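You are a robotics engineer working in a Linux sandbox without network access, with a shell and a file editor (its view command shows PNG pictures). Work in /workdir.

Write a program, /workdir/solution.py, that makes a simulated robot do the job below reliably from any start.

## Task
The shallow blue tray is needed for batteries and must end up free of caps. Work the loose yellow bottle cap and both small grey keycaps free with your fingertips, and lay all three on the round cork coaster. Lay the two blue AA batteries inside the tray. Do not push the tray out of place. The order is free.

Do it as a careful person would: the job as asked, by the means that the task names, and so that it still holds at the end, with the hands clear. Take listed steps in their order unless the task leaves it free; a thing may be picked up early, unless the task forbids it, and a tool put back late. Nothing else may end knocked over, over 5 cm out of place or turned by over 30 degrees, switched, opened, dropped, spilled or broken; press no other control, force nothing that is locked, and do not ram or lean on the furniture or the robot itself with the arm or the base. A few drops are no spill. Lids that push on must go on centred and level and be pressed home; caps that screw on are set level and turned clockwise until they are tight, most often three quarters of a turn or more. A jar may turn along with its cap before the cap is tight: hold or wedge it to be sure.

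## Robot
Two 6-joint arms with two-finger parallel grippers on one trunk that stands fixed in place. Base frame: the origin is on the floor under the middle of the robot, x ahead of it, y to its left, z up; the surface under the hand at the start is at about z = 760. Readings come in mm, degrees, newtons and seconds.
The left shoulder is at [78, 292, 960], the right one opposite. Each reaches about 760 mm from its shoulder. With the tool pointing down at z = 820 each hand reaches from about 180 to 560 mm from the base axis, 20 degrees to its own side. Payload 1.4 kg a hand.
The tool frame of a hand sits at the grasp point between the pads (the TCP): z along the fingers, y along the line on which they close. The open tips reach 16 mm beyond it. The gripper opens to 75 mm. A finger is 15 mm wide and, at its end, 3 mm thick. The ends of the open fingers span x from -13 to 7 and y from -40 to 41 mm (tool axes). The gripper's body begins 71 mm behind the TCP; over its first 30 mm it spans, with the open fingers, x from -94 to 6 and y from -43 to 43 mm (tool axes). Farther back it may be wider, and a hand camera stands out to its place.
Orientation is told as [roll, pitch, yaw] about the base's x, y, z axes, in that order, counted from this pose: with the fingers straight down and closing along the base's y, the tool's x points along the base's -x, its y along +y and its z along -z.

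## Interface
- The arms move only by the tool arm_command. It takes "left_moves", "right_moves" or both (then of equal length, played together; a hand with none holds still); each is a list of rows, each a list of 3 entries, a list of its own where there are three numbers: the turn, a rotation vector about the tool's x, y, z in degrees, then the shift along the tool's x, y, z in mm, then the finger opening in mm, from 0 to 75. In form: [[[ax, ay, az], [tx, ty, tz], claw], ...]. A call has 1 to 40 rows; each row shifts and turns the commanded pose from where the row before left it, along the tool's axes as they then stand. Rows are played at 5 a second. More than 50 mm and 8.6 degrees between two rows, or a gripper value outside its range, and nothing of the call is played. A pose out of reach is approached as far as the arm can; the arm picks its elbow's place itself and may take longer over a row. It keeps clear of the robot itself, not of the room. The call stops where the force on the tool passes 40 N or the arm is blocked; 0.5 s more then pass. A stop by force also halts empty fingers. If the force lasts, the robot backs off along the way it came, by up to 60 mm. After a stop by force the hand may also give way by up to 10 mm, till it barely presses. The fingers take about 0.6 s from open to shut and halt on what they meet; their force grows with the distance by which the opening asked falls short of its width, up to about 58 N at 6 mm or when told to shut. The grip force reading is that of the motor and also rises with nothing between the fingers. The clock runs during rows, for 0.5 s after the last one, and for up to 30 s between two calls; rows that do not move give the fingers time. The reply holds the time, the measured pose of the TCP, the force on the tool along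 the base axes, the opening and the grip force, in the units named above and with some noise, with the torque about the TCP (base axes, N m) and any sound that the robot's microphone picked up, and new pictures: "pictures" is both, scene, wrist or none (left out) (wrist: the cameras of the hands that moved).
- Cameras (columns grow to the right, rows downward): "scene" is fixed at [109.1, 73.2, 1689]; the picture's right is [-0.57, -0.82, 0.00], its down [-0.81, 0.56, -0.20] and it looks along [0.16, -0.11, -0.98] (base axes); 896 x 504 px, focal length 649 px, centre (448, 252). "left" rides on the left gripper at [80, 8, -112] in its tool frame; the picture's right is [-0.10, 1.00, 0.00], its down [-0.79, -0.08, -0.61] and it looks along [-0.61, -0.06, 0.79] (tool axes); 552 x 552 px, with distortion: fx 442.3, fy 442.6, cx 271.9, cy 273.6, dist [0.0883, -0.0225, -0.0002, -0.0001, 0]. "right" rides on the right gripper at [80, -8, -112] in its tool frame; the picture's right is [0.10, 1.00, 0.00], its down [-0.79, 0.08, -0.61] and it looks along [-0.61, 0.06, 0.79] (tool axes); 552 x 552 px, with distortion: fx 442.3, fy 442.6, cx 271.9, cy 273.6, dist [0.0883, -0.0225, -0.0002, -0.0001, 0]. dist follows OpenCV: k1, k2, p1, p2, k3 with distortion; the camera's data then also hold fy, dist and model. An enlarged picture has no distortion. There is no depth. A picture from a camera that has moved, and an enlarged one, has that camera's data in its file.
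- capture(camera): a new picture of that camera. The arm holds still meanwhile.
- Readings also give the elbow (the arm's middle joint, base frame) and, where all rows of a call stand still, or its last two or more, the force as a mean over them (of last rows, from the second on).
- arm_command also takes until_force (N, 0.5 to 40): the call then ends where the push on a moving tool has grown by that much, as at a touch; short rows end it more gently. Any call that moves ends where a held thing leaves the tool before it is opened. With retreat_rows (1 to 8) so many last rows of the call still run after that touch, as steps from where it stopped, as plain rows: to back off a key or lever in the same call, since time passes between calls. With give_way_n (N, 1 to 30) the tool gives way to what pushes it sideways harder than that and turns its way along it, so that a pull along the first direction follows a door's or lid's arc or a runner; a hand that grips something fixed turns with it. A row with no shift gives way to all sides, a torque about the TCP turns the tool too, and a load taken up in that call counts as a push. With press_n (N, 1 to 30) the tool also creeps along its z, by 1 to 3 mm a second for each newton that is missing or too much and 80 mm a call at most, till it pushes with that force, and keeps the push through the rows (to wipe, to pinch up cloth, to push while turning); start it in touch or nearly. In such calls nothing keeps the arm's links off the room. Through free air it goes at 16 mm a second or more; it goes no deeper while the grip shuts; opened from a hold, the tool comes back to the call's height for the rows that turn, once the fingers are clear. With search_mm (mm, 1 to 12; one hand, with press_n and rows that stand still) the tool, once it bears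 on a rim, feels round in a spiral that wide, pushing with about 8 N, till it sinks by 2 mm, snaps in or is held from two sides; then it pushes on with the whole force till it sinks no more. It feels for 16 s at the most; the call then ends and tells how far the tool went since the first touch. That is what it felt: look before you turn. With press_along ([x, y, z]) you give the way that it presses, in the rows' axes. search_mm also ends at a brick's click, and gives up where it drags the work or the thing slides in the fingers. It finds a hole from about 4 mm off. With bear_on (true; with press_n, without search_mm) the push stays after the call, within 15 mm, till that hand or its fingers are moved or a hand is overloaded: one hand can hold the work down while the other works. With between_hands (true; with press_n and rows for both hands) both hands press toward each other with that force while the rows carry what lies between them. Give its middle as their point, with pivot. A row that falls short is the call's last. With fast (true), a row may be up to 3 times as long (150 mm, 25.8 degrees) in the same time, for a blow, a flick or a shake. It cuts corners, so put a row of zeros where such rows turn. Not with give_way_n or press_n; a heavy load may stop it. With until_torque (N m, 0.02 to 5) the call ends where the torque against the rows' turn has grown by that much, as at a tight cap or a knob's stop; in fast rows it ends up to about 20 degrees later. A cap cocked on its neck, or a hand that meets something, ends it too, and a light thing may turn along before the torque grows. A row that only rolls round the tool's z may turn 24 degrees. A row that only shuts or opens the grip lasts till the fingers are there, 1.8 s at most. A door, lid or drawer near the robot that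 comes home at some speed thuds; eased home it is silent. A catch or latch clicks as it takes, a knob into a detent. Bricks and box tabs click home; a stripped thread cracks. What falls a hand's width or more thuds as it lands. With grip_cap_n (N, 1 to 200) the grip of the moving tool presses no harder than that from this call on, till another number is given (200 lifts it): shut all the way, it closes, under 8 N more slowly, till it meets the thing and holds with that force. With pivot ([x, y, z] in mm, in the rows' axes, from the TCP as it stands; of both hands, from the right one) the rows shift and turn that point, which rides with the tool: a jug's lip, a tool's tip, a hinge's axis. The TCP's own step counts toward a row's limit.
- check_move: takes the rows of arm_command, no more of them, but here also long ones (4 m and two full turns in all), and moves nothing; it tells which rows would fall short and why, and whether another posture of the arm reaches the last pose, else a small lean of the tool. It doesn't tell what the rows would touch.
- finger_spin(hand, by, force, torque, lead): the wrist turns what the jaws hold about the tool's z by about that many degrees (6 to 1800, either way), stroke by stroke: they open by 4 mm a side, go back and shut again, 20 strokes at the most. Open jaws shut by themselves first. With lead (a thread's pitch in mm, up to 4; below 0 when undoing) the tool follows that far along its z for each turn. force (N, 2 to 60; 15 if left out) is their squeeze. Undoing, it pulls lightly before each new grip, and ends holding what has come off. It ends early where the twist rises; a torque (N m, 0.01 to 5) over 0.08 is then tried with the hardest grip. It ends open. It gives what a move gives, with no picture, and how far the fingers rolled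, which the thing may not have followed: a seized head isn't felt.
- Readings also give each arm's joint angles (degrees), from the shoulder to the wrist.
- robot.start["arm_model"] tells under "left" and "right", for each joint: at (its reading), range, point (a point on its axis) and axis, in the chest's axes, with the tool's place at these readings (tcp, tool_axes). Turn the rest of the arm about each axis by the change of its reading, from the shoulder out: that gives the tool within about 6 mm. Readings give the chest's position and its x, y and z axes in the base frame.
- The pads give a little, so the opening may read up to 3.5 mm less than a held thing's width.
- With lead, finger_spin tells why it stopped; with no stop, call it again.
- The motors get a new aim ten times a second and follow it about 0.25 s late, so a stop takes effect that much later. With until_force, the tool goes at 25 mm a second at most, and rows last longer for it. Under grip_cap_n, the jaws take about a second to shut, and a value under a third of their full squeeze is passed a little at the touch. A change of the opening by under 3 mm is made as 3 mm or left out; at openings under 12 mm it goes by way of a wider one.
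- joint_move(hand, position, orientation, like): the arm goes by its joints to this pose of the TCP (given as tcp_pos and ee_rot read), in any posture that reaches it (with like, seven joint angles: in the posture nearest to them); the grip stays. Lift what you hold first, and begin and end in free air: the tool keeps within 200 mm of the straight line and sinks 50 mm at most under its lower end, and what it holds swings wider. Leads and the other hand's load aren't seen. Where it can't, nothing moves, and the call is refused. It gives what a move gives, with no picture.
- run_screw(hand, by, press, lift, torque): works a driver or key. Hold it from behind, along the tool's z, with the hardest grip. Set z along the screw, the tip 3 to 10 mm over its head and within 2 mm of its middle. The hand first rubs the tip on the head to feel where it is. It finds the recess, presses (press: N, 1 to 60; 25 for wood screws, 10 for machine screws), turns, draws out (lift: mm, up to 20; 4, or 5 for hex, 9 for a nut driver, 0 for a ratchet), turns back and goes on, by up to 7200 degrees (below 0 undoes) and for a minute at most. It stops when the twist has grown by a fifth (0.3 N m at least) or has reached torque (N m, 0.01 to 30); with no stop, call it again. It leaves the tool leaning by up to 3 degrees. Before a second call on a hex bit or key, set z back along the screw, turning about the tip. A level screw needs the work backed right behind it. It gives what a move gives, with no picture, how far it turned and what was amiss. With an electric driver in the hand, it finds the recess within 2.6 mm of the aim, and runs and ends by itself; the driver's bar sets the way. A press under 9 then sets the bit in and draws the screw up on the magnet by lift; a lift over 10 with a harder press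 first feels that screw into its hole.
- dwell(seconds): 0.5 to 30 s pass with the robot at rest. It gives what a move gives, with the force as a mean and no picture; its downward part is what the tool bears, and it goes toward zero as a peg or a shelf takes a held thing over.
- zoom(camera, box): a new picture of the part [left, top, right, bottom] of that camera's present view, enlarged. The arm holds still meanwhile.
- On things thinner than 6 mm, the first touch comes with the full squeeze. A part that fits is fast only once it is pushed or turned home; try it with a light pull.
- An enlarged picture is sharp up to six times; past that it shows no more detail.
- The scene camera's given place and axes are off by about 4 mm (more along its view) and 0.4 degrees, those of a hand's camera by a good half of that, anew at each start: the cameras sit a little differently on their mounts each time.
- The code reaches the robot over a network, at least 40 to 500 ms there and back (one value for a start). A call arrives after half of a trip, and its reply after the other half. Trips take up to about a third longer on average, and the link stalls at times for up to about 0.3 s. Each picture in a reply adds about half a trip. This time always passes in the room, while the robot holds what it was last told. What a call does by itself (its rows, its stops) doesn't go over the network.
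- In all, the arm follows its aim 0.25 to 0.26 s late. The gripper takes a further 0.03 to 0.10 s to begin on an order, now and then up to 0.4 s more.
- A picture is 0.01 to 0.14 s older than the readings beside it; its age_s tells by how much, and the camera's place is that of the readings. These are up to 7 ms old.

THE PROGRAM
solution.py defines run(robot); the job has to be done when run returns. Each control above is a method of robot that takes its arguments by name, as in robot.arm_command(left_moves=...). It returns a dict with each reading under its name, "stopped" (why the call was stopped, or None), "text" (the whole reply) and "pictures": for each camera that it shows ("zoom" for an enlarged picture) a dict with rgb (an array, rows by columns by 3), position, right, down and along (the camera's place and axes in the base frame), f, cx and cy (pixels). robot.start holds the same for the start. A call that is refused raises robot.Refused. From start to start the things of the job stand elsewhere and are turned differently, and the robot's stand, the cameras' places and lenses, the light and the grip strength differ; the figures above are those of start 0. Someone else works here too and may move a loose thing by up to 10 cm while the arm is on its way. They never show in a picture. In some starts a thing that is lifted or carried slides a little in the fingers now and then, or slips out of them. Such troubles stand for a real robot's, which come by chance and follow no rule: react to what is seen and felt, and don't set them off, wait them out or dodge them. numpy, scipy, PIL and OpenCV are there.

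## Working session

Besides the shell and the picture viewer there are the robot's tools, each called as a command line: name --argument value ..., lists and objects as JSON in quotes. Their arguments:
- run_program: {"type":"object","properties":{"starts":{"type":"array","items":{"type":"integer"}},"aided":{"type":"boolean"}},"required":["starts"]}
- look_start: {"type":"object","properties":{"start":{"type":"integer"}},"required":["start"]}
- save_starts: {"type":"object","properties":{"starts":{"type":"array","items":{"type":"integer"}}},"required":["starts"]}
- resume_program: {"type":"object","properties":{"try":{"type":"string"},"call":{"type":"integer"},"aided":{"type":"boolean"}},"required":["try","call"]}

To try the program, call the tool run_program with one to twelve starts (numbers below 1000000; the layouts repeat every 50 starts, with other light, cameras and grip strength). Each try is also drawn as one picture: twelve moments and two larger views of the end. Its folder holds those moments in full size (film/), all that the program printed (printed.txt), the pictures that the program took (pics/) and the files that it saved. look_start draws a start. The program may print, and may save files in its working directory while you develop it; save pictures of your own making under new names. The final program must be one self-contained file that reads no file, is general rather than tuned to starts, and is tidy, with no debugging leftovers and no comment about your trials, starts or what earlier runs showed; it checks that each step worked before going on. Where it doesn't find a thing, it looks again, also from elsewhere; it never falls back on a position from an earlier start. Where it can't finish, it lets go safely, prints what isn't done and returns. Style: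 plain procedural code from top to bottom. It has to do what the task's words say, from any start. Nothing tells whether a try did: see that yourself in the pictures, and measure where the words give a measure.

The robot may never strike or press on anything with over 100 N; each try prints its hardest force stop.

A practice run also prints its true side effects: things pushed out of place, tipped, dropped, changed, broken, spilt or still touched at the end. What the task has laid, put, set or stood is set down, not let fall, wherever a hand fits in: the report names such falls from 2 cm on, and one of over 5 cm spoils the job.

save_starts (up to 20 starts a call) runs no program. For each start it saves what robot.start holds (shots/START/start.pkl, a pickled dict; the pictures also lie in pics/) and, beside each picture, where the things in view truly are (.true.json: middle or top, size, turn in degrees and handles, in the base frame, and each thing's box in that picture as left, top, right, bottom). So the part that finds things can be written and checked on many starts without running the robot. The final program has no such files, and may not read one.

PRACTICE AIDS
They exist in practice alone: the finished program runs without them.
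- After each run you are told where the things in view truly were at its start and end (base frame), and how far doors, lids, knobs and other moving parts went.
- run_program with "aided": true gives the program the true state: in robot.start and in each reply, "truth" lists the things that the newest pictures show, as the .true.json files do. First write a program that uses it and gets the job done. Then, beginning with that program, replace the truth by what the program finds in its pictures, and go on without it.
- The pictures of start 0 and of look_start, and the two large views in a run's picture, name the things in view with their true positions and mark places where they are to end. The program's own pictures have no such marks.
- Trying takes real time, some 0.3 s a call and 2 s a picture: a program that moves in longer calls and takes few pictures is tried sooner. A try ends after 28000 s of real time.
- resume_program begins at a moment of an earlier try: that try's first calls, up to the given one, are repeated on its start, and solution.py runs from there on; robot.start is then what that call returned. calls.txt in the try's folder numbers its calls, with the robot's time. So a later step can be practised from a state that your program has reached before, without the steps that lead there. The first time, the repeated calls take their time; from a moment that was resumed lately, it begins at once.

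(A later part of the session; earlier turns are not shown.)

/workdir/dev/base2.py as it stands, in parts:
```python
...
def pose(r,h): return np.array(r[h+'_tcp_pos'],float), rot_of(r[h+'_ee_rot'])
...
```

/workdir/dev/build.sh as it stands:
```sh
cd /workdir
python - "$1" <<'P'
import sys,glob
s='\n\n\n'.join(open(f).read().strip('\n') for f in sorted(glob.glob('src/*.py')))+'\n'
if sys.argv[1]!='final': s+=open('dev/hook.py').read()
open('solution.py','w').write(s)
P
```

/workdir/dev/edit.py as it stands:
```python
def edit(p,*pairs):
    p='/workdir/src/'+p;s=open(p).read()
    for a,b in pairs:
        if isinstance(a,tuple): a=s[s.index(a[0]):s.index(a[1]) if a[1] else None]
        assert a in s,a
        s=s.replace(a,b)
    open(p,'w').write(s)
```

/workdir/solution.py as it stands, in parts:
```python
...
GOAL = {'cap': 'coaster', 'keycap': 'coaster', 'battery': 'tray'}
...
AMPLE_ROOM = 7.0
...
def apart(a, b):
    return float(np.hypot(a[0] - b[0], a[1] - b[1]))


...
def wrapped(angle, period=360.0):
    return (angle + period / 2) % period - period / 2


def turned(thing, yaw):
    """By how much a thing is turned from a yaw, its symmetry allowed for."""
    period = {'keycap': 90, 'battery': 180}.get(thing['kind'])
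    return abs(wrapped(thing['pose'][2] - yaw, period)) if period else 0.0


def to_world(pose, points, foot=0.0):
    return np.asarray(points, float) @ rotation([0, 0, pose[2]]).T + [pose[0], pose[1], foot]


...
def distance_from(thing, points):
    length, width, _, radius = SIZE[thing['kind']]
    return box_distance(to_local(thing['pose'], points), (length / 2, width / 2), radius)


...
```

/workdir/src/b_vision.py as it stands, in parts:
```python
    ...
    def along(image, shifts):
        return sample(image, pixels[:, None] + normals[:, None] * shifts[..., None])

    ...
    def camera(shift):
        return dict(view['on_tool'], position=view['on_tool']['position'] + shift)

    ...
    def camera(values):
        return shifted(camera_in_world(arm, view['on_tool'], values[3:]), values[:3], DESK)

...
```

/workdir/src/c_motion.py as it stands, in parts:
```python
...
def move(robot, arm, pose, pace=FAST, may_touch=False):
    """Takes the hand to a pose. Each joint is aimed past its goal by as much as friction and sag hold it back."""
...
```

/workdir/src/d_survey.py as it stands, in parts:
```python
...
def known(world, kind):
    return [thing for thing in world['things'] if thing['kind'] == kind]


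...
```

```bash
cd /workdir && sed -n 88,140p src/b_vision.py; cat src/c_motion.py src/d_survey.py
```

```text
    rgb = blur(sharp, 0.8)
    blue = blueness(rgb)
    green_red = (rgb[..., 1] + 3) / (rgb[..., 0] + 3)
    green_blue = (rgb[..., 1] + 3) / (rgb[..., 2] + 3)
    red = (np.log((rgb + 5) / (WOOD + 5)) @ CORK_TINT).astype(np.float32)
    red -= np.median(np.r_[red[(blue < -0.25) & (rgb[..., 1] > 50)], 0])
    maps = {'tray': ramp(blue, -0.15, 0.05) * ramp(green_blue, 1.3, 1.12) * ramp(green_blue, 0.7, 0.82),
            'coaster': ramp(blue, -0.2, -0.28) * ramp(red, 0.03, 0.055) * ramp(red, 0.25, 0.18),
            'cap': ramp(green_blue, 2.0, 2.6) * ramp(green_red, 0.58, 0.66),
            'battery': ramp(blue, -0.03, 0.09) * ramp(green_blue, 0.92, 0.76),
            'keycap': ramp(blue, -0.3, -0.2) * ramp(blue, 0.1, 0.0) * ramp(rgb[..., 1], 150, 110)}
    maps['ground'] = np.maximum(maps['tray'], ramp(blue, -0.2, -0.28) * ramp(rgb[..., 1], 35, 60))
    yellow = ramp(green_blue, 2.4, 4.2)
    laden = cv2.dilate(np.maximum(yellow, maps['keycap']), disc(5))
    return {'camera': camera, 'sharp': sharp, 'blue': blue, 'red': red, 'yellow': yellow, 'laden': laden, 'maps': maps,
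            'clear': (1 - hidden).astype(np.float32), 'middle': middle, 'span': span}


def hand_view(arm, picture):
    on_tool = camera_on_tool(arm, picture)
    camera = camera_in_world(arm, on_tool, arm['offsets'])
    position, axes = hand_pose(arm)
    middle = position + axes[:, 2] * (DESK - position[2]) / axes[2, 2]
    sight = 0.55 * np.linalg.norm(camera['position'] - middle)
    hidden = hand_mask(arm, on_tool, picture['rgb'].shape[:2])
    view = make_view(picture, camera, hidden, middle[:2], (sight + 60, sight + 60))
    return dict(view, on_tool=on_tool, sight=sight)


def scene_view(arms, picture):
    camera = make_camera(picture)
    return make_view(picture, camera, arms_mask(arms, camera, picture['rgb'].shape[:2]), (400, 0), (260, 440))


# ---------------------------------------------------------------- finding things

def without_large_patches(likeness, width, area):
    """Drops from a map the patches that are too large to be the thing."""
    mask = cv2.morphologyEx((blur(likeness, 1.0) > 0.5).astype(np.uint8), cv2.MORPH_OPEN, disc(0.6 * width))
    _, labels, stats, _ = cv2.connectedComponentsWithStats(mask)
    large = (stats[labels, cv2.CC_STAT_AREA] > 4 * area) & (labels > 0)
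    return likeness * (cv2.dilate(large.astype(np.uint8), disc(0.6 * width)) == 0)


def seen_share(view, thing):
    """How much of a thing's place shows in a view."""
    rim = contour(thing['kind'], 8.0, -1.0)
    points = to_world(thing['pose'], np.vstack([rim, (rim + np.roll(rim, 1, axis=0)) * [0.35, 0.35, 0.5]]), DESK)
    return float(sample(view['clear'], project(view['camera'], points)[None], 0.0).mean())


def covered_by(view, things, margin, levels=(0.0, 14.0)):
    """The part of a picture that the outlines of some things cover, widened by a margin and between two levels."""
# ---------------------------------------------------------------- moving

def rows_to(arm, aim, pace):
    """Rows along a straight line from the arm's present aim to a new one. The tool turns as the joints would turn it."""
    def turns(count):
        axes = [forward(arm, joints)[1] for joints in np.linspace(arm['aim'], aim, count + 1)]
        return [(before, turn_between(before, after)) for before, after in zip(axes, axes[1:])]

    way = forward(arm, aim)[0] - forward(arm, arm['aim'])[0]
    turn = 10 * max(np.linalg.norm(vector) for _, vector in turns(10))
    count = int(min(max(np.linalg.norm(way) / pace, turn / 7) + 1, 38))
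    return [[vector.tolist(), (way @ axes / count).tolist(), arm['opening']] for axes, vector in turns(count)]


def clears_body(robot, arm, pose):
    """Whether a pose leaves a margin to the robot's own body. Near that, the robot is asked."""
    if pose[0][0] > NEAR_BODY:
        return True
    aim = joints_for(arm, (pose[0] - [6, 0, 8], pose[1]))[0] - arm['offsets']
    return 'last pose' not in robot.check_move(**{arm['name'] + '_moves': rows_to(arm, aim, FAST)})['text']


def best_reached(robot, arm, ways, height):
    """The way with the most merit, once its strain is taken off; it has to be in reach from a height above, too."""
    queue = sorted((-way['merit'], k, False) for k, way in enumerate(ways))
    while queue and queue[0][0] < np.inf:
        cost, k, rated = heappop(queue)
        pose = ways[k]['pose']
        if not rated:
            heappush(queue, (cost + strain(arm, pose) - 0.1, k, True))
        elif strain(arm, raised(pose, height)) < np.inf and clears_body(robot, arm, pose):
            return dict(ways[k], merit=-cost - 0.1)
    return None


def still_rows(arm, count):
    return [[[0.0, 0.0, 0.0], [0.0, 0.0, 0.0], arm['opening']]] * count


def play(robot, arm, rows, **options):
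    """Plays rows and tells whether they ran to their end. If not, the robot aims anew at where the hand is."""
    gentle = arm['load'] or arm['opening'] == 0
    reply = robot.arm_command(**{arm['name'] + '_moves': rows}, grip_cap_n=GRIP_FORCE if gentle else 200, **options)
    take_readings(arm, reply)
    arm['picture'] = reply['pictures'].get(arm['name'])
    arm['parked'] = False
    if reply['stopped'] or 'out of reach' in reply['text']:
        arm['aim'] = arm['joints']
        return False
    return True


def move(robot, arm, pose, pace=FAST, may_touch=False):
    """Takes the hand to a pose. Each joint is aimed past its goal by as much as friction and sag hold it back."""
    wanted = joints_for(arm, pose)[0] - arm['offsets']
    change = wanted - arm['joints']
    aim = np.where(np.abs(change) > 0.08, wanted + np.sign(change) * FRICTION_LAG + arm['sag'], arm['aim'])
    rows = rows_to(arm, aim, pace) + still_rows(arm, 1)
    arm['aim'] = aim
    arrived = play(robot, arm, rows)
    if arrived and not may_touch:
        trust = 0.45 * (np.abs(change) > 0.08) if pace <= SLOW else 0.35 * (np.abs(change) > 1.5)
        arm['sag'] = arm['sag'] + trust * np.clip(wanted - arm['joints'], -0.6, 0.6)
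    return arrived


def set_fingers(robot, arm, opening):
    """Opens or shuts the fingers. That shakes the joints, so these are first relieved of their lead."""
    aim = arm['aim'] + np.clip(arm['joints'] + arm['sag'] - arm['aim'], -FRICTION_LAG, FRICTION_LAG)
    rows = rows_to(arm, aim, SLOW) + still_rows(arm, 2)
    arm['aim'], arm['opening'] = aim, float(opening)
    play(robot, arm, rows + still_rows(arm, 6))


def lower(robot, arm, pose, depth=0.0):
    """Goes straight down in steps to a pose, or some depth beyond it, unless the hand bears on something before.

    Gives the height that is left over.
    """
    for height in (17.0, 13.0):
        move(robot, arm, raised(pose, height), SLOW)
    for _ in range(3):
        if apart(hand_pose(arm)[0], pose[0]) > 1.8:
            move(robot, arm, raised(pose, 13.0), SLOW)
    for height in (7.0, 3.0, 0.0, -3.0, -6.0, -9.0):
        arrived = move(robot, arm, raised(pose, height), SLOW, may_touch=height <= 0)
        left_over = hand_pose(arm)[0][2] - pose[0][2]
        bears = not arrived or left_over > height + (4.5 if height >= 0 else 2.0)
        if bears or left_over < (1.8 if height <= 0 else 0.5) - depth:
            break
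    return left_over


def rise(robot, arm, height):
    """Goes straight up till the fingertips are that high over the desk."""
    pose = hand_pose(arm)
    short = DESK + height - tip_height(pose, arm['width'])
    if short > 5:
        move(robot, arm, raised(pose, short), SLOW)


def park(robot, arm):
    if not arm['parked']:
        rise(robot, arm, 40.0)
        arm['opening'] = 75.0
        arm['parked'] = move(robot, arm, (np.array([230.0, 310.0 * arm['side'], 980.0]), tool_axes(0.0)))


def make_way(robot, world, arm):
    for other in world['arms']:
        if other is not arm and not other['load']:
            park(robot, other)


# ---------------------------------------------------------------- keeping track of things

def known(world, kind):
    return [thing for thing in world['things'] if thing['kind'] == kind]


def missing(world, kind):
    held = [arm for arm in world['arms'] if arm['load'] and arm['load']['kind'] == kind]
    return COUNT[kind] - len(known(world, kind)) - len(held)


def contents(world, holder):
    return [thing for thing in world['things'] if thing['rests_on'] == holder['kind']]


def forget(world, thing):
    """Drops a thing from the records, along with what lies on it."""
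    for other in contents(world, thing) + [thing]:
        world['things'] = [kept for kept in world['things'] if kept is not other]
        world['last_place'][other['kind']] = other['pose'][:2]


def relocate(world, thing, pose):
    """Notes that a thing has just been seen at a pose. What lies on it goes along; with the tray, the gauge, all does."""
    others = [other for other in world['things'] if other is not thing]
    for other in others if thing['kind'] == 'tray' else contents(world, thing):
        place = to_world(pose, np.r_[to_local(thing['pose'], other['pose']), 0.0])
        other['pose'] = np.r_[place[:2], other['pose'][2] + pose[2] - thing['pose'][2]]
    thing.update(pose=pose, just_seen=True, checked=True)


def support_at(world, pose):
    for thing in known(world, 'tray') + known(world, 'coaster'):
        if distance_from(thing, pose[:2]) < 0:
            return thing['kind']
    return 'desk'


def is_home(world, thing):
    """Whether a thing lies wholly on the coaster, or inside the tray with both its ends well clear of the wall."""
    rim = contour(thing['kind'])
    if thing['kind'] == 'battery':
        rim = np.vstack([rim, np.outer([-1, 1], [SIZE['battery'][0] / 2 + TRAY_WALL + 2.5, 0, 0])])
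    return any(distance_from(goal, to_world(thing['pose'], rim)).max() < 0 for goal in known(world, GOAL[thing['kind']]))


def track_tray(world, arm, view):
    """Gauges the arm on the tray if that is in view, and tells whether it was."""
    for tray in known(world, 'tray'):
        seen = seen_share(view, tray) * (apart(tray['pose'], view['middle']) < view['sight'])
        pose = gauge_on_tray(arm, view, [tray['pose']], 1.5) if seen > 0.3 and arm['gauged'] else None
        if pose is not None:
            relocate(world, tray, pose)
            return True
        if seen < 0.6:
            return False
        tray['checked'] = False
    for tray in spot(view, 'tray'):
        likely = tray['seen'] > 0.7 and tray['score'] > 0.4 and tray['alone'] > 0.5
        pose = gauge_on_tray(arm, view, [tray['pose'], tray['pose'] + [0, 0, 90]], 8.0) if likely else None
        if pose is not None:
            for old in known(world, 'tray'):
                forget(world, old)
            world['things'].append(dict(tray, pose=pose, just_seen=True, checked=True))
            return True
    return False


def add_context(world, view):
    """Notes what shows over the tray's rim, and what looks like a battery: a deeper blue than the tray's, or any blue
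    where one is known to lie, since it pales in the hand's shadow."""
    trays, maps = known(world, 'tray'), view['maps']
    view['over_rim'] = covered_by(view, trays, -TRAY_WALL, (14.0, 30.0))
    view['batteries'] = [battery for battery in known(world, 'battery') if 'band' in battery]
    lying = [battery for battery in known(world, 'battery') if battery['rests_on'] == 'desk']
    expected = covered_by(view, lying, 10.0) & ~covered_by(view, trays, 3.0)
    maps['battery'] = np.where(expected, ramp(view['blue'], -0.1, 0.05), maps['battery'] * (1 - 0.8 * maps['tray']))


def straddles_wall(world, thing):
    rim = to_world(thing['pose'], contour(thing['kind']))
    depths = [-distance_from(tray, rim) for tray in known(world, 'tray')]
    return any(depth.min() < TRAY_WALL / 2 < depth.max() for depth in depths)


def measure(world, view, kind):
    """The things of one kind near the middle of a view, each with its exact pose and a quality from 0 to 1."""
    found = []
    for thing in spot(view, kind):
        if thing['seen'] < (0.5 if kind == 'coaster' else 0.85) or apart(thing['pose'], view['middle']) > view['sight']:
            continue
        if kind != 'coaster':
            thing['rests_on'] = support_at(world, thing['pose'])
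            ray = view['camera']['position'] - [*thing['pose'][:2], PLAN_LEVEL]
            thing['pose'][:2] += ray[:2] / ray[2] * (FLOOR[thing['rests_on']] + SIZE[kind][2] / 2 - PLAN_LEVEL)
        share = {'coaster': fit_coaster, 'battery': fit_battery}.get(kind, fit_cap)(view, thing)
        thing['quality'] = min(0.3 * thing['score'] + 0.7 * share, 2 * thing['score'] - 0.1)
        if thing['quality'] > 0.45 and not (kind == 'keycap' and straddles_wall(world, thing)):
            found.append(thing)
    found.sort(key=lambda thing: -thing['quality'])
    return [thing for k, thing in enumerate(found) if all(distance_from(other, thing['pose']) > 3 for other in found[:k])]


def is_new(world, thing):
    """Whether a find is sure enough, and is neither part of a known thing nor something refuted before."""
    kind = thing['kind']
    overlaps = any(distance_from(other, thing['pose'][:2]) < 4 for other in world['things'] if other['kind'] in GOAL)
    refuted = any(other['kind'] == kind and apart(other['pose'], thing['pose']) < 12 for other in world['refuted'])
    stray = kind == 'keycap' and thing['rests_on'] == 'desk'
    sure = thing['quality'] > 0.6 + 0.08 * (refuted + stray)
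    return sure and (kind == 'coaster' or thing['alone'] > (0.8 if stray else 0.5) and not overlaps)


def track(world, view, kind):
    """Updates the known things of a kind from a view, doubts those that should show and don't, and adds missing ones."""
    found = measure(world, view, kind)
    pairs = sorted(product(known(world, kind), found), key=lambda pair: apart(pair[0]['pose'], pair[1]['pose']))
    for thing, find in pairs:
        sure = find['quality'] > 0.72 or kind == 'coaster'
        near = apart(thing['pose'], find['pose']) < (40 if sure else 10) and (sure or turned(thing, find['pose'][2]) < 25)
        if near and not thing['just_seen'] and not find.get('matched'):
            relocate(world, thing, find['pose'])
            thing.update(find)
            find['matched'] = True
    for thing in known(world, kind):
        in_sight = apart(thing['pose'], view['middle']) < view['sight'] - 15 and seen_share(view, thing) > 0.97
        if in_sight and not thing['just_seen']:
            thing['checked'] = False
    last_place = world['last_place'].get(kind, view['middle'])
    for find in sorted(found, key=lambda find: apart(find['pose'], last_place) / 600 - find['quality']):
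        if missing(world, kind) and not find.get('matched') and is_new(world, find):
            world['things'].append(find)
            relocate(world, find, find['pose'])


def look(robot, world, arm):
    """Learns what a hand's camera shows. Tells whether the tray was gauged."""
    play(robot, arm, still_rows(arm, 1), pictures='wrist')
    if not arm['mount_gauged'] and not arm['load']:
        gauge_mount(arm, hand_view(arm, arm['picture']))
    for thing in world['things']:
        thing['just_seen'] = False
    view = hand_view(arm, arm['picture'])
    gauged = track_tray(world, arm, view)
    add_context(world, view)
    if arm['load'] and arm['load']['kind'] == 'battery':
        fit_held_battery(view, arm['load'])
    if arm['gauged']:
        for kind in ('coaster', 'battery', 'cap', 'keycap'):
            track(world, view, kind)
    return gauged


def viewpoint(robot, arm, point, distance, twist=0.0, least_lean=0.0):
    """A pose that points the fingers at a place on the desk from some distance, or None if there is none."""
    ways = []
    for lean in np.arange(least_lean, 46.0, 5.0):
        axes = tool_axes(bearing(arm, point) + twist, lean)
        position = np.array([point[0], point[1], DESK + 8]) - axes @ (GRIP_POINT + [0, 0, distance])
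        ways.append({'pose': (position, axes), 'merit': -0.1 * lean})
    best = best_reached(robot, arm, ways, 0.0)
    return best and best['pose']


def look_at(robot, world, arm, point, distance=130.0, twist=0.0, least_lean=0.0):
    pose = viewpoint(robot, arm, point, distance, twist, least_lean)
    if pose is None:
        return False
    make_way(robot, world, arm)
    rise(robot, arm, 35.0)
    if not arm['load']:
        arm['opening'] = 75.0
    move(robot, arm, pose)
    return look(robot, world, arm)


def arm_for(world, point):
    """The arm to look at a place with: a loaded one, else the one on its side, or near the middle the one that is out."""
    busy = [arm for arm in world['arms'] if arm['load'] or not arm['parked'] and point[1] * arm['side'] > -90]
    return busy[0] if busy else world['arms'][0 if point[1] > 0 else 1]


def inspect(robot, world, thing):
    """Looks straight at a thing, from two sides if need be, and forgets it if it does not show."""
    arm = arm_for(world, thing['pose'])
    thing['checked'] = False
    for twist, least_lean in ((0, 0), (40, 15)):
        look_at(robot, world, arm, thing['pose'], 60.0 if arm['load'] else 120.0, twist, least_lean)
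        if thing['checked'] or not any(other is thing for other in world['things']):
            return
    forget(world, thing)
    world['refuted'].append(thing)


def leads(robot, world, kind):
    """Places where the scene camera shows something like the thing, the likeliest first."""
    for arm in world['arms']:
        if not arm['load']:
            park(robot, arm)
    view = scene_view(world['arms'], robot.capture(camera='scene')['pictures']['scene'])
    found = [thing for thing in spot(view, kind) if thing['score'] > 0.25 and thing['alone'] > 0.5]
    return [thing['pose'][:2] for thing in sorted(found, key=lambda thing: -thing['score'] * thing['alone'])]


def search(robot, world, kind):
    """Looks for missing things of a kind where one last was, where the scene camera suggests, then all over the desk."""
    def look_through(points, distance):
        for point in points:
            if missing(world, kind) and all(apart(point, thing['pose']) > 20 for thing in known(world, kind)):
                look_at(robot, world, arm_for(world, point), point, distance)

    last_place = world['last_place'].get(kind)
    if last_place is not None:
        look_through([last_place], 170.0)
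    if missing(world, kind):
        look_through(leads(robot, world, kind), 150.0)
    sweep = [(x, y) for y in (-330, -110, 110, 330) for x in (220, 320, 420, 520, 620)]
    centre = (400, -200 if kind == 'battery' else 100) if last_place is None else last_place
    look_through(sorted(sweep, key=lambda point: apart(point, centre)), 190.0)
    return not missing(world, kind)


def gauge(robot, world, arm):
    """Looks at the tray from three sides, which tells the arm's joint offsets."""
    views = 0
    for twist, least_lean, distance in ((0, 0, 150), (35, 25, 110), (-35, 15, 110), (0, 30, 130), (15, 5, 130)):
        if views < 3 and (known(world, 'tray') or search(robot, world, 'tray')):
            tray = known(world, 'tray')[0]
            views += look_at(robot, world, arm, tray['pose'], distance, twist, least_lean)
            arm['gauged'] = views > 0
            if not tray['checked'] and any(other is tray for other in world['things']):
                inspect(robot, world, tray)
    return arm['gauged']
```

```bash
cd /workdir && cat src/e_plan.py src/f_job.py; cat dev/edit.py dev/hook.py
```

```text
# ---------------------------------------------------------------- planning

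@lru_cache(maxsize=64)
def finger_ends(opening):
    return np.vstack([finger_points(opening, side, np.linspace(16, -12, 9), 5) for side in (-1, 1)])


def fingers_at(pose, opening):
    return pose[0] + finger_ends(opening) @ pose[1].T


def tip_height(pose, opening):
    return fingers_at(pose, opening)[:, 2].min()


def clearance(world, points, but=None):
    """How far points stay from the tray's walls and from the things that lie about."""
    least = np.inf
    for thing in world['things']:
        if thing is but or thing['kind'] == 'coaster':
            continue
        beside, top = distance_from(thing, points), FLOOR[thing['rests_on']] + SIZE[thing['kind']][2]
        if thing['kind'] == 'tray':
            beside = np.abs(beside + TRAY_WALL / 2) - TRAY_WALL / 2
        least = min(least, np.maximum(beside, points[:, 2] - top).min())
    return least


def grip_pose(thing, axes, opening):
    """The hand's pose with a thing between the fingers and their tips just clear of what it rests on."""
    position = np.r_[thing['pose'][:2], 0.0] - axes @ GRIP_POINT
    tips = FLOOR[thing['rests_on']] + TIP_GAP + 2.0 * (thing['kind'] == 'cap')
    return raised((position, axes), tips - tip_height((position, axes), opening))


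def grips(world, thing):
    """Ways to put the open fingers round a thing. The roomy and upright ones have the most merit."""
    kind = thing['kind']
    step = {'cap': 10, 'keycap': 90, 'battery': 180}[kind]
    gaps = (4.5, 5.5, 6.0) if kind == 'keycap' else (3.0, 4.0, 5.0, 6.0)
    ways = []
    for yaw, lean, roll, gap in product(thing['pose'][2] + np.arange(0, 360, step), LEANS, rolls(kind), gaps):
        opening = TOP_WIDTH[kind] + 2 * gap
        pose = grip_pose(thing, tool_axes(yaw, lean, roll), opening)
        room = min(gap, clearance(world, fingers_at(pose, opening), but=thing))
        if room > -1:
            merit = room - 0.03 * lean - 0.15 * abs(roll) - sum(alike(pose, other) for other in world['failed_grips'])
            ways.append({'pose': pose, 'yaw': yaw, 'lean': lean, 'opening': opening, 'room': room, 'merit': merit})
    return ways


def adjusted(world, thing, grip):
    """A grip's pose for where the thing now lies, or None if that calls for a new plan."""
    pose = grip_pose(thing, grip['pose'][1], grip['opening'])
    roomy = clearance(world, fingers_at(pose, grip['opening']), but=thing) > min(grip['room'], 4.0) - 1.5
    return pose if roomy and apart(pose[0], grip['pose'][0]) < 22 and turned(thing, grip['yaw']) < 7 else None


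def rolls(kind):
    """A battery may be held rolled about its own axis, which lets the arm reach farther out and nearer in."""
    return (0, -8, 8, -15, 15, -22, 22) if kind == 'battery' else (0,)


def make_load(thing, pose, lean):
    """A thing as the fingers hold it, with its hull in the tool's frame."""
    kind = thing['kind']
    foot = min(FLOOR[thing['rests_on']], tip_height(pose, SIZE[kind][1]) - 1.5)
    hull = (to_world(thing['pose'], solid(kind), foot) - pose[0]) @ pose[1]
    hull[:, 1] -= hull[:, 1].mean()
    return {'kind': kind, 'hull': hull, 'lean': lean, 'taken_at': pose, 'thing': thing}


def berths(world, kind):
    """Places on the coaster or in the tray, each with a merit. Those near the edge leave room for the other things."""
    goal = known(world, GOAL[kind])[0]
    if goal['kind'] == 'coaster':
        places = [(23 * np.cos(angle), 23 * np.sin(angle), 0.0) for angle in np.radians(np.arange(0, 360, 60))]
    else:
        places = [(x, y, -0.1 * abs(x) - 0.05 * abs(abs(y) - 22)) for x in (-15, 0, 15) for y in (-30, -22, 0, 22, 30)]
    return [(to_world(goal['pose'], [x, y, 0]), merit) for x, y, merit in places]


def plan_laying(robot, world, arm, load, favoured=None):
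    """The best way to let go of a load, level as it was taken up, or None if the arm reaches none.

    The far side is filled first, so that nothing has to be carried over what lies there already.
    """
    kind = load['kind']
    opening = SIZE[kind][1] + 2 * RELEASE_GAP
    goal = known(world, GOAL[kind])[0]
    usual = goal['pose'][2] if kind == 'battery' else bearing(arm, goal['pose'])
    source = load['taken_at'][0]
    ways = []
    for (place, merit), turn, roll in product(berths(world, kind), range(-180, 180, 15), rolls(kind)):
        axes = tool_axes(usual + turn, load['lean'], roll)
        hull = load['hull'] @ axes.T
        pose = np.r_[place[:2] - hull[:, :2].mean(axis=0), FLOOR[goal['kind']] - hull[:, 2].min()], axes
        pose = raised(pose, max(0.5, FLOOR[goal['kind']] + TIP_GAP - tip_height(pose, opening)))
        spacing = clearance(world, pose[0] + hull, but=load['thing'])
        room = min(spacing, clearance(world, fingers_at(pose, opening), but=load['thing']))
        merit += min(room, AMPLE_ROOM) - 0.5 * max(0.0, 10 - spacing) - 0.1 * abs(roll) - 0.015 * abs(wrapped(turn, 180))
        merit += 0.02 * (apart(place, source) - apart(goal['pose'], source) - 30)
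        if room > 0.5:
            merit += 2.0 * (favoured is not None and alike(pose, favoured))
            ways.append({'pose': pose, 'merit': merit})
    return best_reached(robot, arm, ways, CARRY)


def plan_taking(robot, world, thing):
    """An arm and a grip with which a thing can be both taken and laid where it belongs, or None."""
    ways = grips(world, thing)
    for arm in world['arms'][::-1] if thing['kind'] == 'battery' else world['arms']:
        best, best_merit = None, -np.inf
        for lean in LEANS:
            worthwhile = [way for way in ways if way['lean'] == lean and way['merit'] + AMPLE_ROOM - 0.3 > best_merit]
            grip = best_reached(robot, arm, worthwhile, APPROACH)
            laying = grip and plan_laying(robot, world, arm, make_load(thing, grip['pose'], lean))
            if laying and grip['merit'] + laying['merit'] > best_merit:
                best, best_merit = grip, grip['merit'] + laying['merit']
        if best:
            return dict(best, arm=arm)
    return None
# ---------------------------------------------------------------- the job

def holds(arm):
    return arm['load'] is not None and arm['width'] > 5


def line_up(robot, world, thing, grip):
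    """Brings the open fingers over a thing by sight. Gives the pose in which to grip, or None if it is not there."""
    arm = grip['arm']
    make_way(robot, world, arm)
    rise(robot, arm, 45.0)
    arm['opening'] = grip['opening']
    move(robot, arm, raised(grip['pose'], APPROACH))
    look(robot, world, arm)
    pose = adjusted(world, thing, grip)
    if not thing['just_seen'] or pose is None:
        return None
    midway = (APPROACH + HOVER) / 2
    move(robot, arm, raised(pose, midway), SLOW)
    for height in (HOVER, midway):
        move(robot, arm, raised(pose, height), SLOW)
        look(robot, world, arm)
        if thing['just_seen']:
            return adjusted(world, thing, dict(grip, pose=pose))
    return None


def pinch(robot, thing, grip, pose):
    """Shuts the fingers. A keycap tapers, so its width tells of a grip that is too high: that is made anew, deeper."""
    arm = grip['arm']
    set_fingers(robot, arm, 0.0)
    if thing['kind'] == 'keycap' and TOP_WIDTH['keycap'] - 2 < arm['width'] < FIRM_WIDTH - 1:
        height = hand_pose(arm)[0][2] - min((FIRM_WIDTH - arm['width']) / KEYCAP_TAPER, 4.0)
        set_fingers(robot, arm, grip['opening'])
        move(robot, arm, raised(pose, height - pose[0][2]), SLOW, may_touch=True)
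        set_fingers(robot, arm, 0.0)


def take(robot, world, thing, grip):
    """Picks a thing up and tells whether the fingers hold it."""
    arm = grip['arm']
    pose = line_up(robot, world, thing, grip)
    if pose is None:
        thing['checked'] = thing['just_seen']
        return False
    thing['checked'] = False
    if lower(robot, arm, pose, 9.0 if thing['rests_on'] == 'desk' else 0.0) < 4:
        pinch(robot, thing, grip, pose)
        if 0.45 * SIZE[thing['kind']][1] < arm['width'] < grip['opening'] - 2:
            arm['load'] = make_load(thing, hand_pose(arm), grip['lean'])
            forget(world, thing)
            move(robot, arm, raised(hand_pose(arm), CARRY), SLOW)
            return holds(arm)
        set_fingers(robot, arm, grip['opening'])
    rise(robot, arm, 35.0)
    return False


def release(robot, world, arm):
    """Opens the fingers a little and draws them straight up. The thing is taken to lie where they were."""
    kind = arm['load']['kind']
    position, axes = hand_pose(arm)
    place = position + axes @ arm['load']['hull'].mean(axis=0)
    pose = np.r_[place[:2], np.degrees(np.arctan2(-axes[0, 1], axes[1, 1]))]
    set_fingers(robot, arm, max(arm['width'], SIZE[kind][1]) + 2 * RELEASE_GAP)
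    arm['load'] = None
    world['things'].append({'kind': kind, 'pose': pose, 'rests_on': support_at(world, pose), 'checked': False})
    rise(robot, arm, 35.0)


def lay(robot, world, arm):
    """Carries the load low to where it belongs, looks again and sets it down. Tells whether it did."""
    kind = GOAL[arm['load']['kind']]
    over = None
    for _ in range(8):
        laying = holds(arm) and search(robot, world, kind) and plan_laying(robot, world, arm, arm['load'], over)
        if not laying or not holds(arm):
            return False
        pose, goal = laying['pose'], known(world, kind)[0]
        if over is None or not alike(pose, over):
            over = raised(pose, CARRY)
            move(robot, arm, over, STEADY)
            look(robot, world, arm)
            if goal['just_seen']:
                continue
        elif lower(robot, arm, pose) < 8 and holds(arm):
            release(robot, world, arm)
            return True
        else:
            arm['load']['hull'][:, 0] += 3.0 * np.sign(arm['load']['hull'][:, 0] - arm['load']['hull'][:, 0].mean())
        if holds(arm):
            inspect(robot, world, goal)
        over = None
    return False


def let_go(robot, world, arm):
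    """Empties a hand: what it still holds goes back where it was taken from."""
    if holds(arm):
        pose = arm['load']['taken_at']
        rise(robot, arm, CARRY)
        move(robot, arm, raised(pose, CARRY), STEADY)
        lower(robot, arm, pose)
    if holds(arm):
        release(robot, world, arm)
    elif arm['load']:
        world['last_place'][arm['load']['kind']] = hand_pose(arm)[0][:2]
        arm['load'] = None
        rise(robot, arm, 35.0)


def take_stock(robot, world):
    """Looks at every thing that was touched or doubted since it was last seen, and searches for the missing ones."""
    for kind in ('tray', 'coaster', 'cap', 'keycap', 'battery'):
        for thing in known(world, kind):
            if not thing['checked']:
                inspect(robot, world, thing)
        search(robot, world, kind)


def next_task(robot, world):
    """The next thing to move, with a grip for it: the tray is emptied before it is filled."""
    waiting = [thing for kind in ('cap', 'keycap', 'battery') for thing in known(world, kind)
               if known(world, GOAL[kind]) and not is_home(world, thing)]
    for thing in waiting:
        grip = plan_taking(robot, world, thing)
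        if grip:
            return thing, grip
    return None, None


def unfinished(world):
    counts = {kind: COUNT[kind] - sum(is_home(world, thing) for thing in known(world, kind)) for kind in GOAL}
    return [f'{count} {kind} not brought to the {GOAL[kind]}' for kind, count in counts.items() if count]


def do_job(robot, world):
    for arm in world['arms']:
        park(robot, arm)
    if not all(gauge(robot, world, arm) for arm in world['arms'][::-1]):
        return
    reviewed = False
    for _ in range(30):
        take_stock(robot, world)
        thing, grip = next_task(robot, world)
        if thing is None and reviewed:
            return
        reviewed = thing is None
        if reviewed:
            for other in world['things']:
                other['checked'] = other['just_seen']
        elif not (take(robot, world, thing, grip) and lay(robot, world, grip['arm'])):
            world['failed_grips'].append(grip['pose'])
            let_go(robot, world, grip['arm'])


def run(robot):
    world = {'arms': [make_arm(robot.start, name) for name in ('left', 'right')], 'things': [], 'refuted': [],
             'failed_grips': [], 'last_place': {}}
    try:
        do_job(robot, world)
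    except robot.Refused as refusal:
        print('A call was refused:', refusal)
    for arm in world['arms']:
        let_go(robot, world, arm)
        park(robot, arm)
    problems = unfinished(world)
    print('Not done: ' + '; '.join(problems) if problems else 'Done.')
def edit(p,*pairs):
    p='/workdir/src/'+p;s=open(p).read()
    for a,b in pairs:
        if isinstance(a,tuple): a=s[s.index(a[0]):s.index(a[1]) if a[1] else None]
        assert a in s,a
        s=s.replace(a,b)
    open(p,'w').write(s)


# ================= development hook
import pickle as _pk, copy as _cp, traceback as _tb
_L=[];_T=[];_S={'n':0}
np.set_printoptions(suppress=True,linewidth=200,precision=1)
def _say(*a): _T.append(' '.join(str(x) for x in a))
def _brief(w): return ' '.join(f"{t['kind'][:3]}{np.round(t['pose']).astype(int).tolist()}{'*' if t.get('just_seen') else '' if t.get('checked') else '?'}" for t in w['things']).replace(', ',',')
def _wrap(name,fn):
    f=globals()[name]
    globals()[name]=lambda *a,**k: fn(f,*a,**k)
def _play(f,robot,arm,rows,**k):
    class R:
        def arm_command(self,**kw):
            r=robot.arm_command(**kw);_S['r']=r;_S['n']+=1;return r
    ok=f(R(),arm,rows,**k);r=_S['r']
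    if not ok:_say('   !!',r['stopped'],r['text'][-300:].replace('\n',' | '))
    snd=[l for l in r['text'].split('\n') if 'sound' in l.lower() or 'thud' in l.lower()]
    if snd:_say('   sound',snd)
    return ok
_wrap('play',_play)
def _move(f,robot,arm,pose,*a,**k):
    q0=arm['joints'];ok=f(robot,arm,pose,*a,**k);p=hand_pose(arm);r=_S['r']
    _say(f"  {_S['n']} t{r['time']:.0f} move",arm['name'][0],pose[0],'err',p[0]-pose[0],'F',r[arm['name']+'_contact_force'],'w',arm['width'])
    _L.append(('move',arm['name'],pose,q0,arm['joints'],arm['aim'],arm['sag'],arm['offsets'],r[arm['name']+'_contact_force']))
    return ok
_wrap('move',_move)
def _tt(f,world,arm,view):
    _L.append(('view',_cp.deepcopy(arm),_cp.deepcopy({k:v for k,v in world.items() if k!='arms'}),_S['r'].get('truth'),_S['n']));_S['v']=sum(l[0]=='view' for l in _L)-1
    return f(world,arm,view)
_wrap('track_tray',_tt)
def _look(f,robot,world,arm,*a,**k):
    g=f(robot,world,arm,*a,**k);t=known(world,'tray')
    _say(f" V{_S['v']}",arm['name'][0],'G' if g else '-',_brief(world));return g
_wrap('look',_look)
def _step(name):
    def g(f,*a,**k):
        d=[x for x in a if isinstance(x,str)]+[f"{x['kind']}" for x in a if isinstance(x,dict) and 'kind' in x]+[f"{x['arm']['name']} yaw {wrapped(x['yaw']):.0f} lean {x['lean']}{'r%.0f'%np.degrees(np.arcsin(x['pose'][1][2,1])) if abs(x['pose'][1][2,1])>.05 else ''} open {x['opening']:.1f} merit {x['merit']:.1f}" for x in a if isinstance(x,dict) and 'merit' in x]
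        _say('>',name,*d);r=f(*a,**k);_say('<',name,r if not isinstance(r,list) else np.round(r).tolist());return r
    _wrap(name,g)
for _n in('take','lay','let_go','leads','inspect'):_step(_n)
def _sf(f,robot,arm,o):
    p=hand_pose(arm)[0];f(robot,arm,o);h=hand_pose(arm);_say('  fingers',round(o,1),'->',arm['width'],_S['r'][arm['name']+'_grip_force'],'shift',h[0]-p,'tips %.1f'%(tip_height(h,arm['width'])-DESK))
_wrap('set_fingers',_sf)
def _sv(f,arms,pic):
    _L.append(('scene',_cp.deepcopy(arms),pic));return f(arms,pic)
_wrap('scene_view',_sv)
def _run(f,robot):
    try:f(robot)
    except Exception:
        _say(_tb.format_exc());print(_tb.format_exc()[-600:])
    _pk.dump(_L,open('log.pkl','wb'));open('dev.txt','w').write('\n'.join(_T)+'\n')
_wrap('run',_run)
```

```bash
cd /workdir && cp -r src dev/src_backup_ctx && bash dev/build.sh final && awk 'length>120{print FILENAME":"FNR": "length": "$0}' src/*.py; python - <<'P'
import ast,re
s=open('solution.py').read()
t=ast.parse(s)
names=[n.id for x in t.body if isinstance(x,ast.Assign) for tt in x.targets for n in ast.walk(tt) if isinstance(n,ast.Name)]+[x.name for x in t.body if isinstance(x,ast.FunctionDef)]
for n in names:
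    if len(re.findall(r'\b'+n+r'\b',s))<2: print('unused',n)
for f in t.body:
    if isinstance(f,ast.FunctionDef):
        loads={n.id for n in ast.walk(f) if isinstance(n,ast.Name) and isinstance(n.ctx,ast.Load)}
        stores={n.id for n in ast.walk(f) if isinstance(n,ast.Name) and isinstance(n.ctx,ast.Store)}|{a.arg for a in f.args.args}
        u=stores-loads-{'_'}
        if u: print(f.name,u)
P
python -m pyflakes solution.py 2>&1 | head; sed -n 140,152p src/b_vision.py
```

```text
src/b_vision.py:14: 121:     return flat * (1 + camera['bend'][0] * square + camera['bend'][1] * square ** 2) * camera['focal'] + camera['centre']
src/c_motion.py:4: 121:     """Rows along a straight line from the arm's present aim to a new one. The tool turns as the joints would turn it."""
src/d_survey.py:24: 122:     """Notes that a thing has just been seen at a pose. What lies on it goes along; with the tray, the gauge, all does."""
src/d_survey.py:44: 121:     return any(distance_from(goal, to_world(thing['pose'], rim)).max() < 0 for goal in known(world, GOAL[thing['kind']]))
src/d_survey.py:101: 122:     return [thing for k, thing in enumerate(found) if all(distance_from(other, thing['pose']) > 3 for other in found[:k])]
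src/d_survey.py:115: 121:     """Updates the known things of a kind from a view, doubts those that should show and don't, and adds missing ones."""
src/d_survey.py:120: 122:         near = apart(thing['pose'], find['pose']) < (40 if sure else 10) and (sure or turned(thing, find['pose'][2]) < 25)
src/d_survey.py:178: 122:     """The arm to look at a place with: a loaded one, else the one on its side, or near the middle the one that is out."""
src/d_survey.py:206: 121:     """Looks for missing things of a kind where one last was, where the scene camera suggests, then all over the desk."""
src/e_plan.py:101: 121:         merit += min(room, AMPLE_ROOM) - 0.5 * max(0.0, 10 - spacing) - 0.1 * abs(roll) - 0.015 * abs(wrapped(turn, 180))
python3.13: No module named pyflakes
    """The part of a picture that the outlines of some things cover, widened by a margin and between two levels."""
    mask = np.zeros(view['clear'].shape, np.uint8)
    for thing in things:
        rims = np.vstack([contour(thing['kind'], z, -margin) for z in levels])
        pixels = project(view['camera'], to_world(thing['pose'], rims, DESK))
        cv2.fillConvexPoly(mask, cv2.convexHull(pixels.round().astype(np.int32)), 1)
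    return mask > 0


def spot(view, kind):
    """Rough poses of things of one kind, by matching their footprint on a plan of the desk."""
    cell = 1.25
    xs, ys = (np.arange(middle - half, middle + half, cell) for middle, half in zip(view['middle'], view['span']))
```

```bash
cd /workdir && python - <<'P'
exec(open('dev/edit.py').read())
edit('b_vision.py',
("""    return flat * (1 + camera['bend'][0] * square + camera['bend'][1] * square ** 2) * camera['focal'] + camera['centre']
""","""    stretch = 1 + camera['bend'][0] * square + camera['bend'][1] * square ** 2
    return flat * stretch * camera['focal'] + camera['centre']
"""))
edit('c_motion.py',
('''"""Rows along a straight line from the arm's present aim to a new one. The tool turns as the joints would turn it."""''',
 '''"""Rows along a straight line from the arm's present aim to a new one. The tool turns as the joints turn it."""'''),
('''def make_way(robot, world, arm):
''','''def make_way(robot, world, arm):
    """Parks the other arm."""
'''))
edit('d_survey.py',
('''    """Notes that a thing has just been seen at a pose. What lies on it goes along; with the tray, the gauge, all does."""''',
 '''    """Notes that a thing has just been seen at a pose, and shifts what lies on it along.

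    All places are measured from the tray, so everything is shifted along with that.
    """'''),
("""    return any(distance_from(goal, to_world(thing['pose'], rim)).max() < 0 for goal in known(world, GOAL[thing['kind']]))
""","""    rim = to_world(thing['pose'], rim)
    return any(distance_from(goal, rim).max() < 0 for goal in known(world, GOAL[thing['kind']]))
"""),
('''    """Notes what shows over the tray's rim, and what looks like a battery: a deeper blue than the tray's, or any blue
    where one is known to lie, since it pales in the hand's shadow."""''',
'''    """Adds to a view what is known already: what shows over the tray's rim, and which batteries were seen before.

    A battery is a deeper blue than the tray. Where one is known to lie any blue counts, since it pales in shadow.
    """'''),
("""    return [thing for k, thing in enumerate(found) if all(distance_from(other, thing['pose']) > 3 for other in found[:k])]
""","""    return [thing for k, thing in enumerate(found)
            if all(distance_from(better, thing['pose']) > 3 for better in found[:k])]
"""),
('''"""Updates the known things of a kind from a view, doubts those that should show and don't, and adds missing ones."""''',
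 '''"""Updates the known things of a kind from a view, doubts those that fail to show, and adds missing ones."""'''),
("""        near = apart(thing['pose'], find['pose']) < (40 if sure else 10) and (sure or turned(thing, find['pose'][2]) < 25)
""","""        shift = apart(thing['pose'], find['pose'])
        near = shift < 40 if sure else shift < 10 and turned(thing, find['pose'][2]) < 25
"""),
('''"""The arm to look at a place with: a loaded one, else the one on its side, or near the middle the one that is out."""''',
 '''"""The arm to look at a place with: one that is loaded or out near it, else the one on its side."""'''),
('''"""Looks for missing things of a kind where one last was, where the scene camera suggests, then all over the desk."""''',
 '''"""Looks for missing things of a kind where one last was, where the scene camera suggests, then everywhere."""'''),
('''def straddles_wall(world, thing):
''','''def straddles_wall(world, thing):
    """Whether a find lies across the tray's wall, as no keycap can."""
'''))
edit('e_plan.py',
("""        merit += min(room, AMPLE_ROOM) - 0.5 * max(0.0, 10 - spacing) - 0.1 * abs(roll) - 0.015 * abs(wrapped(turn, 180))
        merit += 0.02 * (apart(place, source) - apart(goal['pose'], source) - 30)
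        if room > 0.5:
""","""        if room > 0.5:
            merit += min(room, AMPLE_ROOM) - 0.5 * max(0.0, 10 - spacing)
            merit -= 0.1 * abs(roll) + 0.015 * abs(wrapped(turn, 180))
            merit += 0.02 * (apart(place, source) - apart(goal['pose'], source) - 30)
"""))
edit('f_job.py',
("""        else:
            arm['load']['hull'][:, 0] += 3.0 * np.sign(arm['load']['hull'][:, 0] - arm['load']['hull'][:, 0].mean())
""","""        else:
            widen(arm['load'])
"""),
('''def lay(robot, world, arm):
''','''def widen(load):
    """Allows more room for a load that has met something on its way down: it may have slid in the fingers."""
    load['hull'][:, 0] += 3.0 * np.sign(load['hull'][:, 0] - load['hull'][:, 0].mean())


def lay(robot, world, arm):
'''),
('''def do_job(robot, world):
''','''def do_job(robot, world):
    """Moves one thing after the other till a last look at them all shows that nothing is left to move."""
'''))
P
bash dev/build.sh final && awk 'length>120{print FILENAME":"FNR": "length": "$0}' src/*.py; python -c "import ast;ast.parse(open('solution.py').read())"; wc solution.py
```

```text
 1339  7583 61101 solution.py
```

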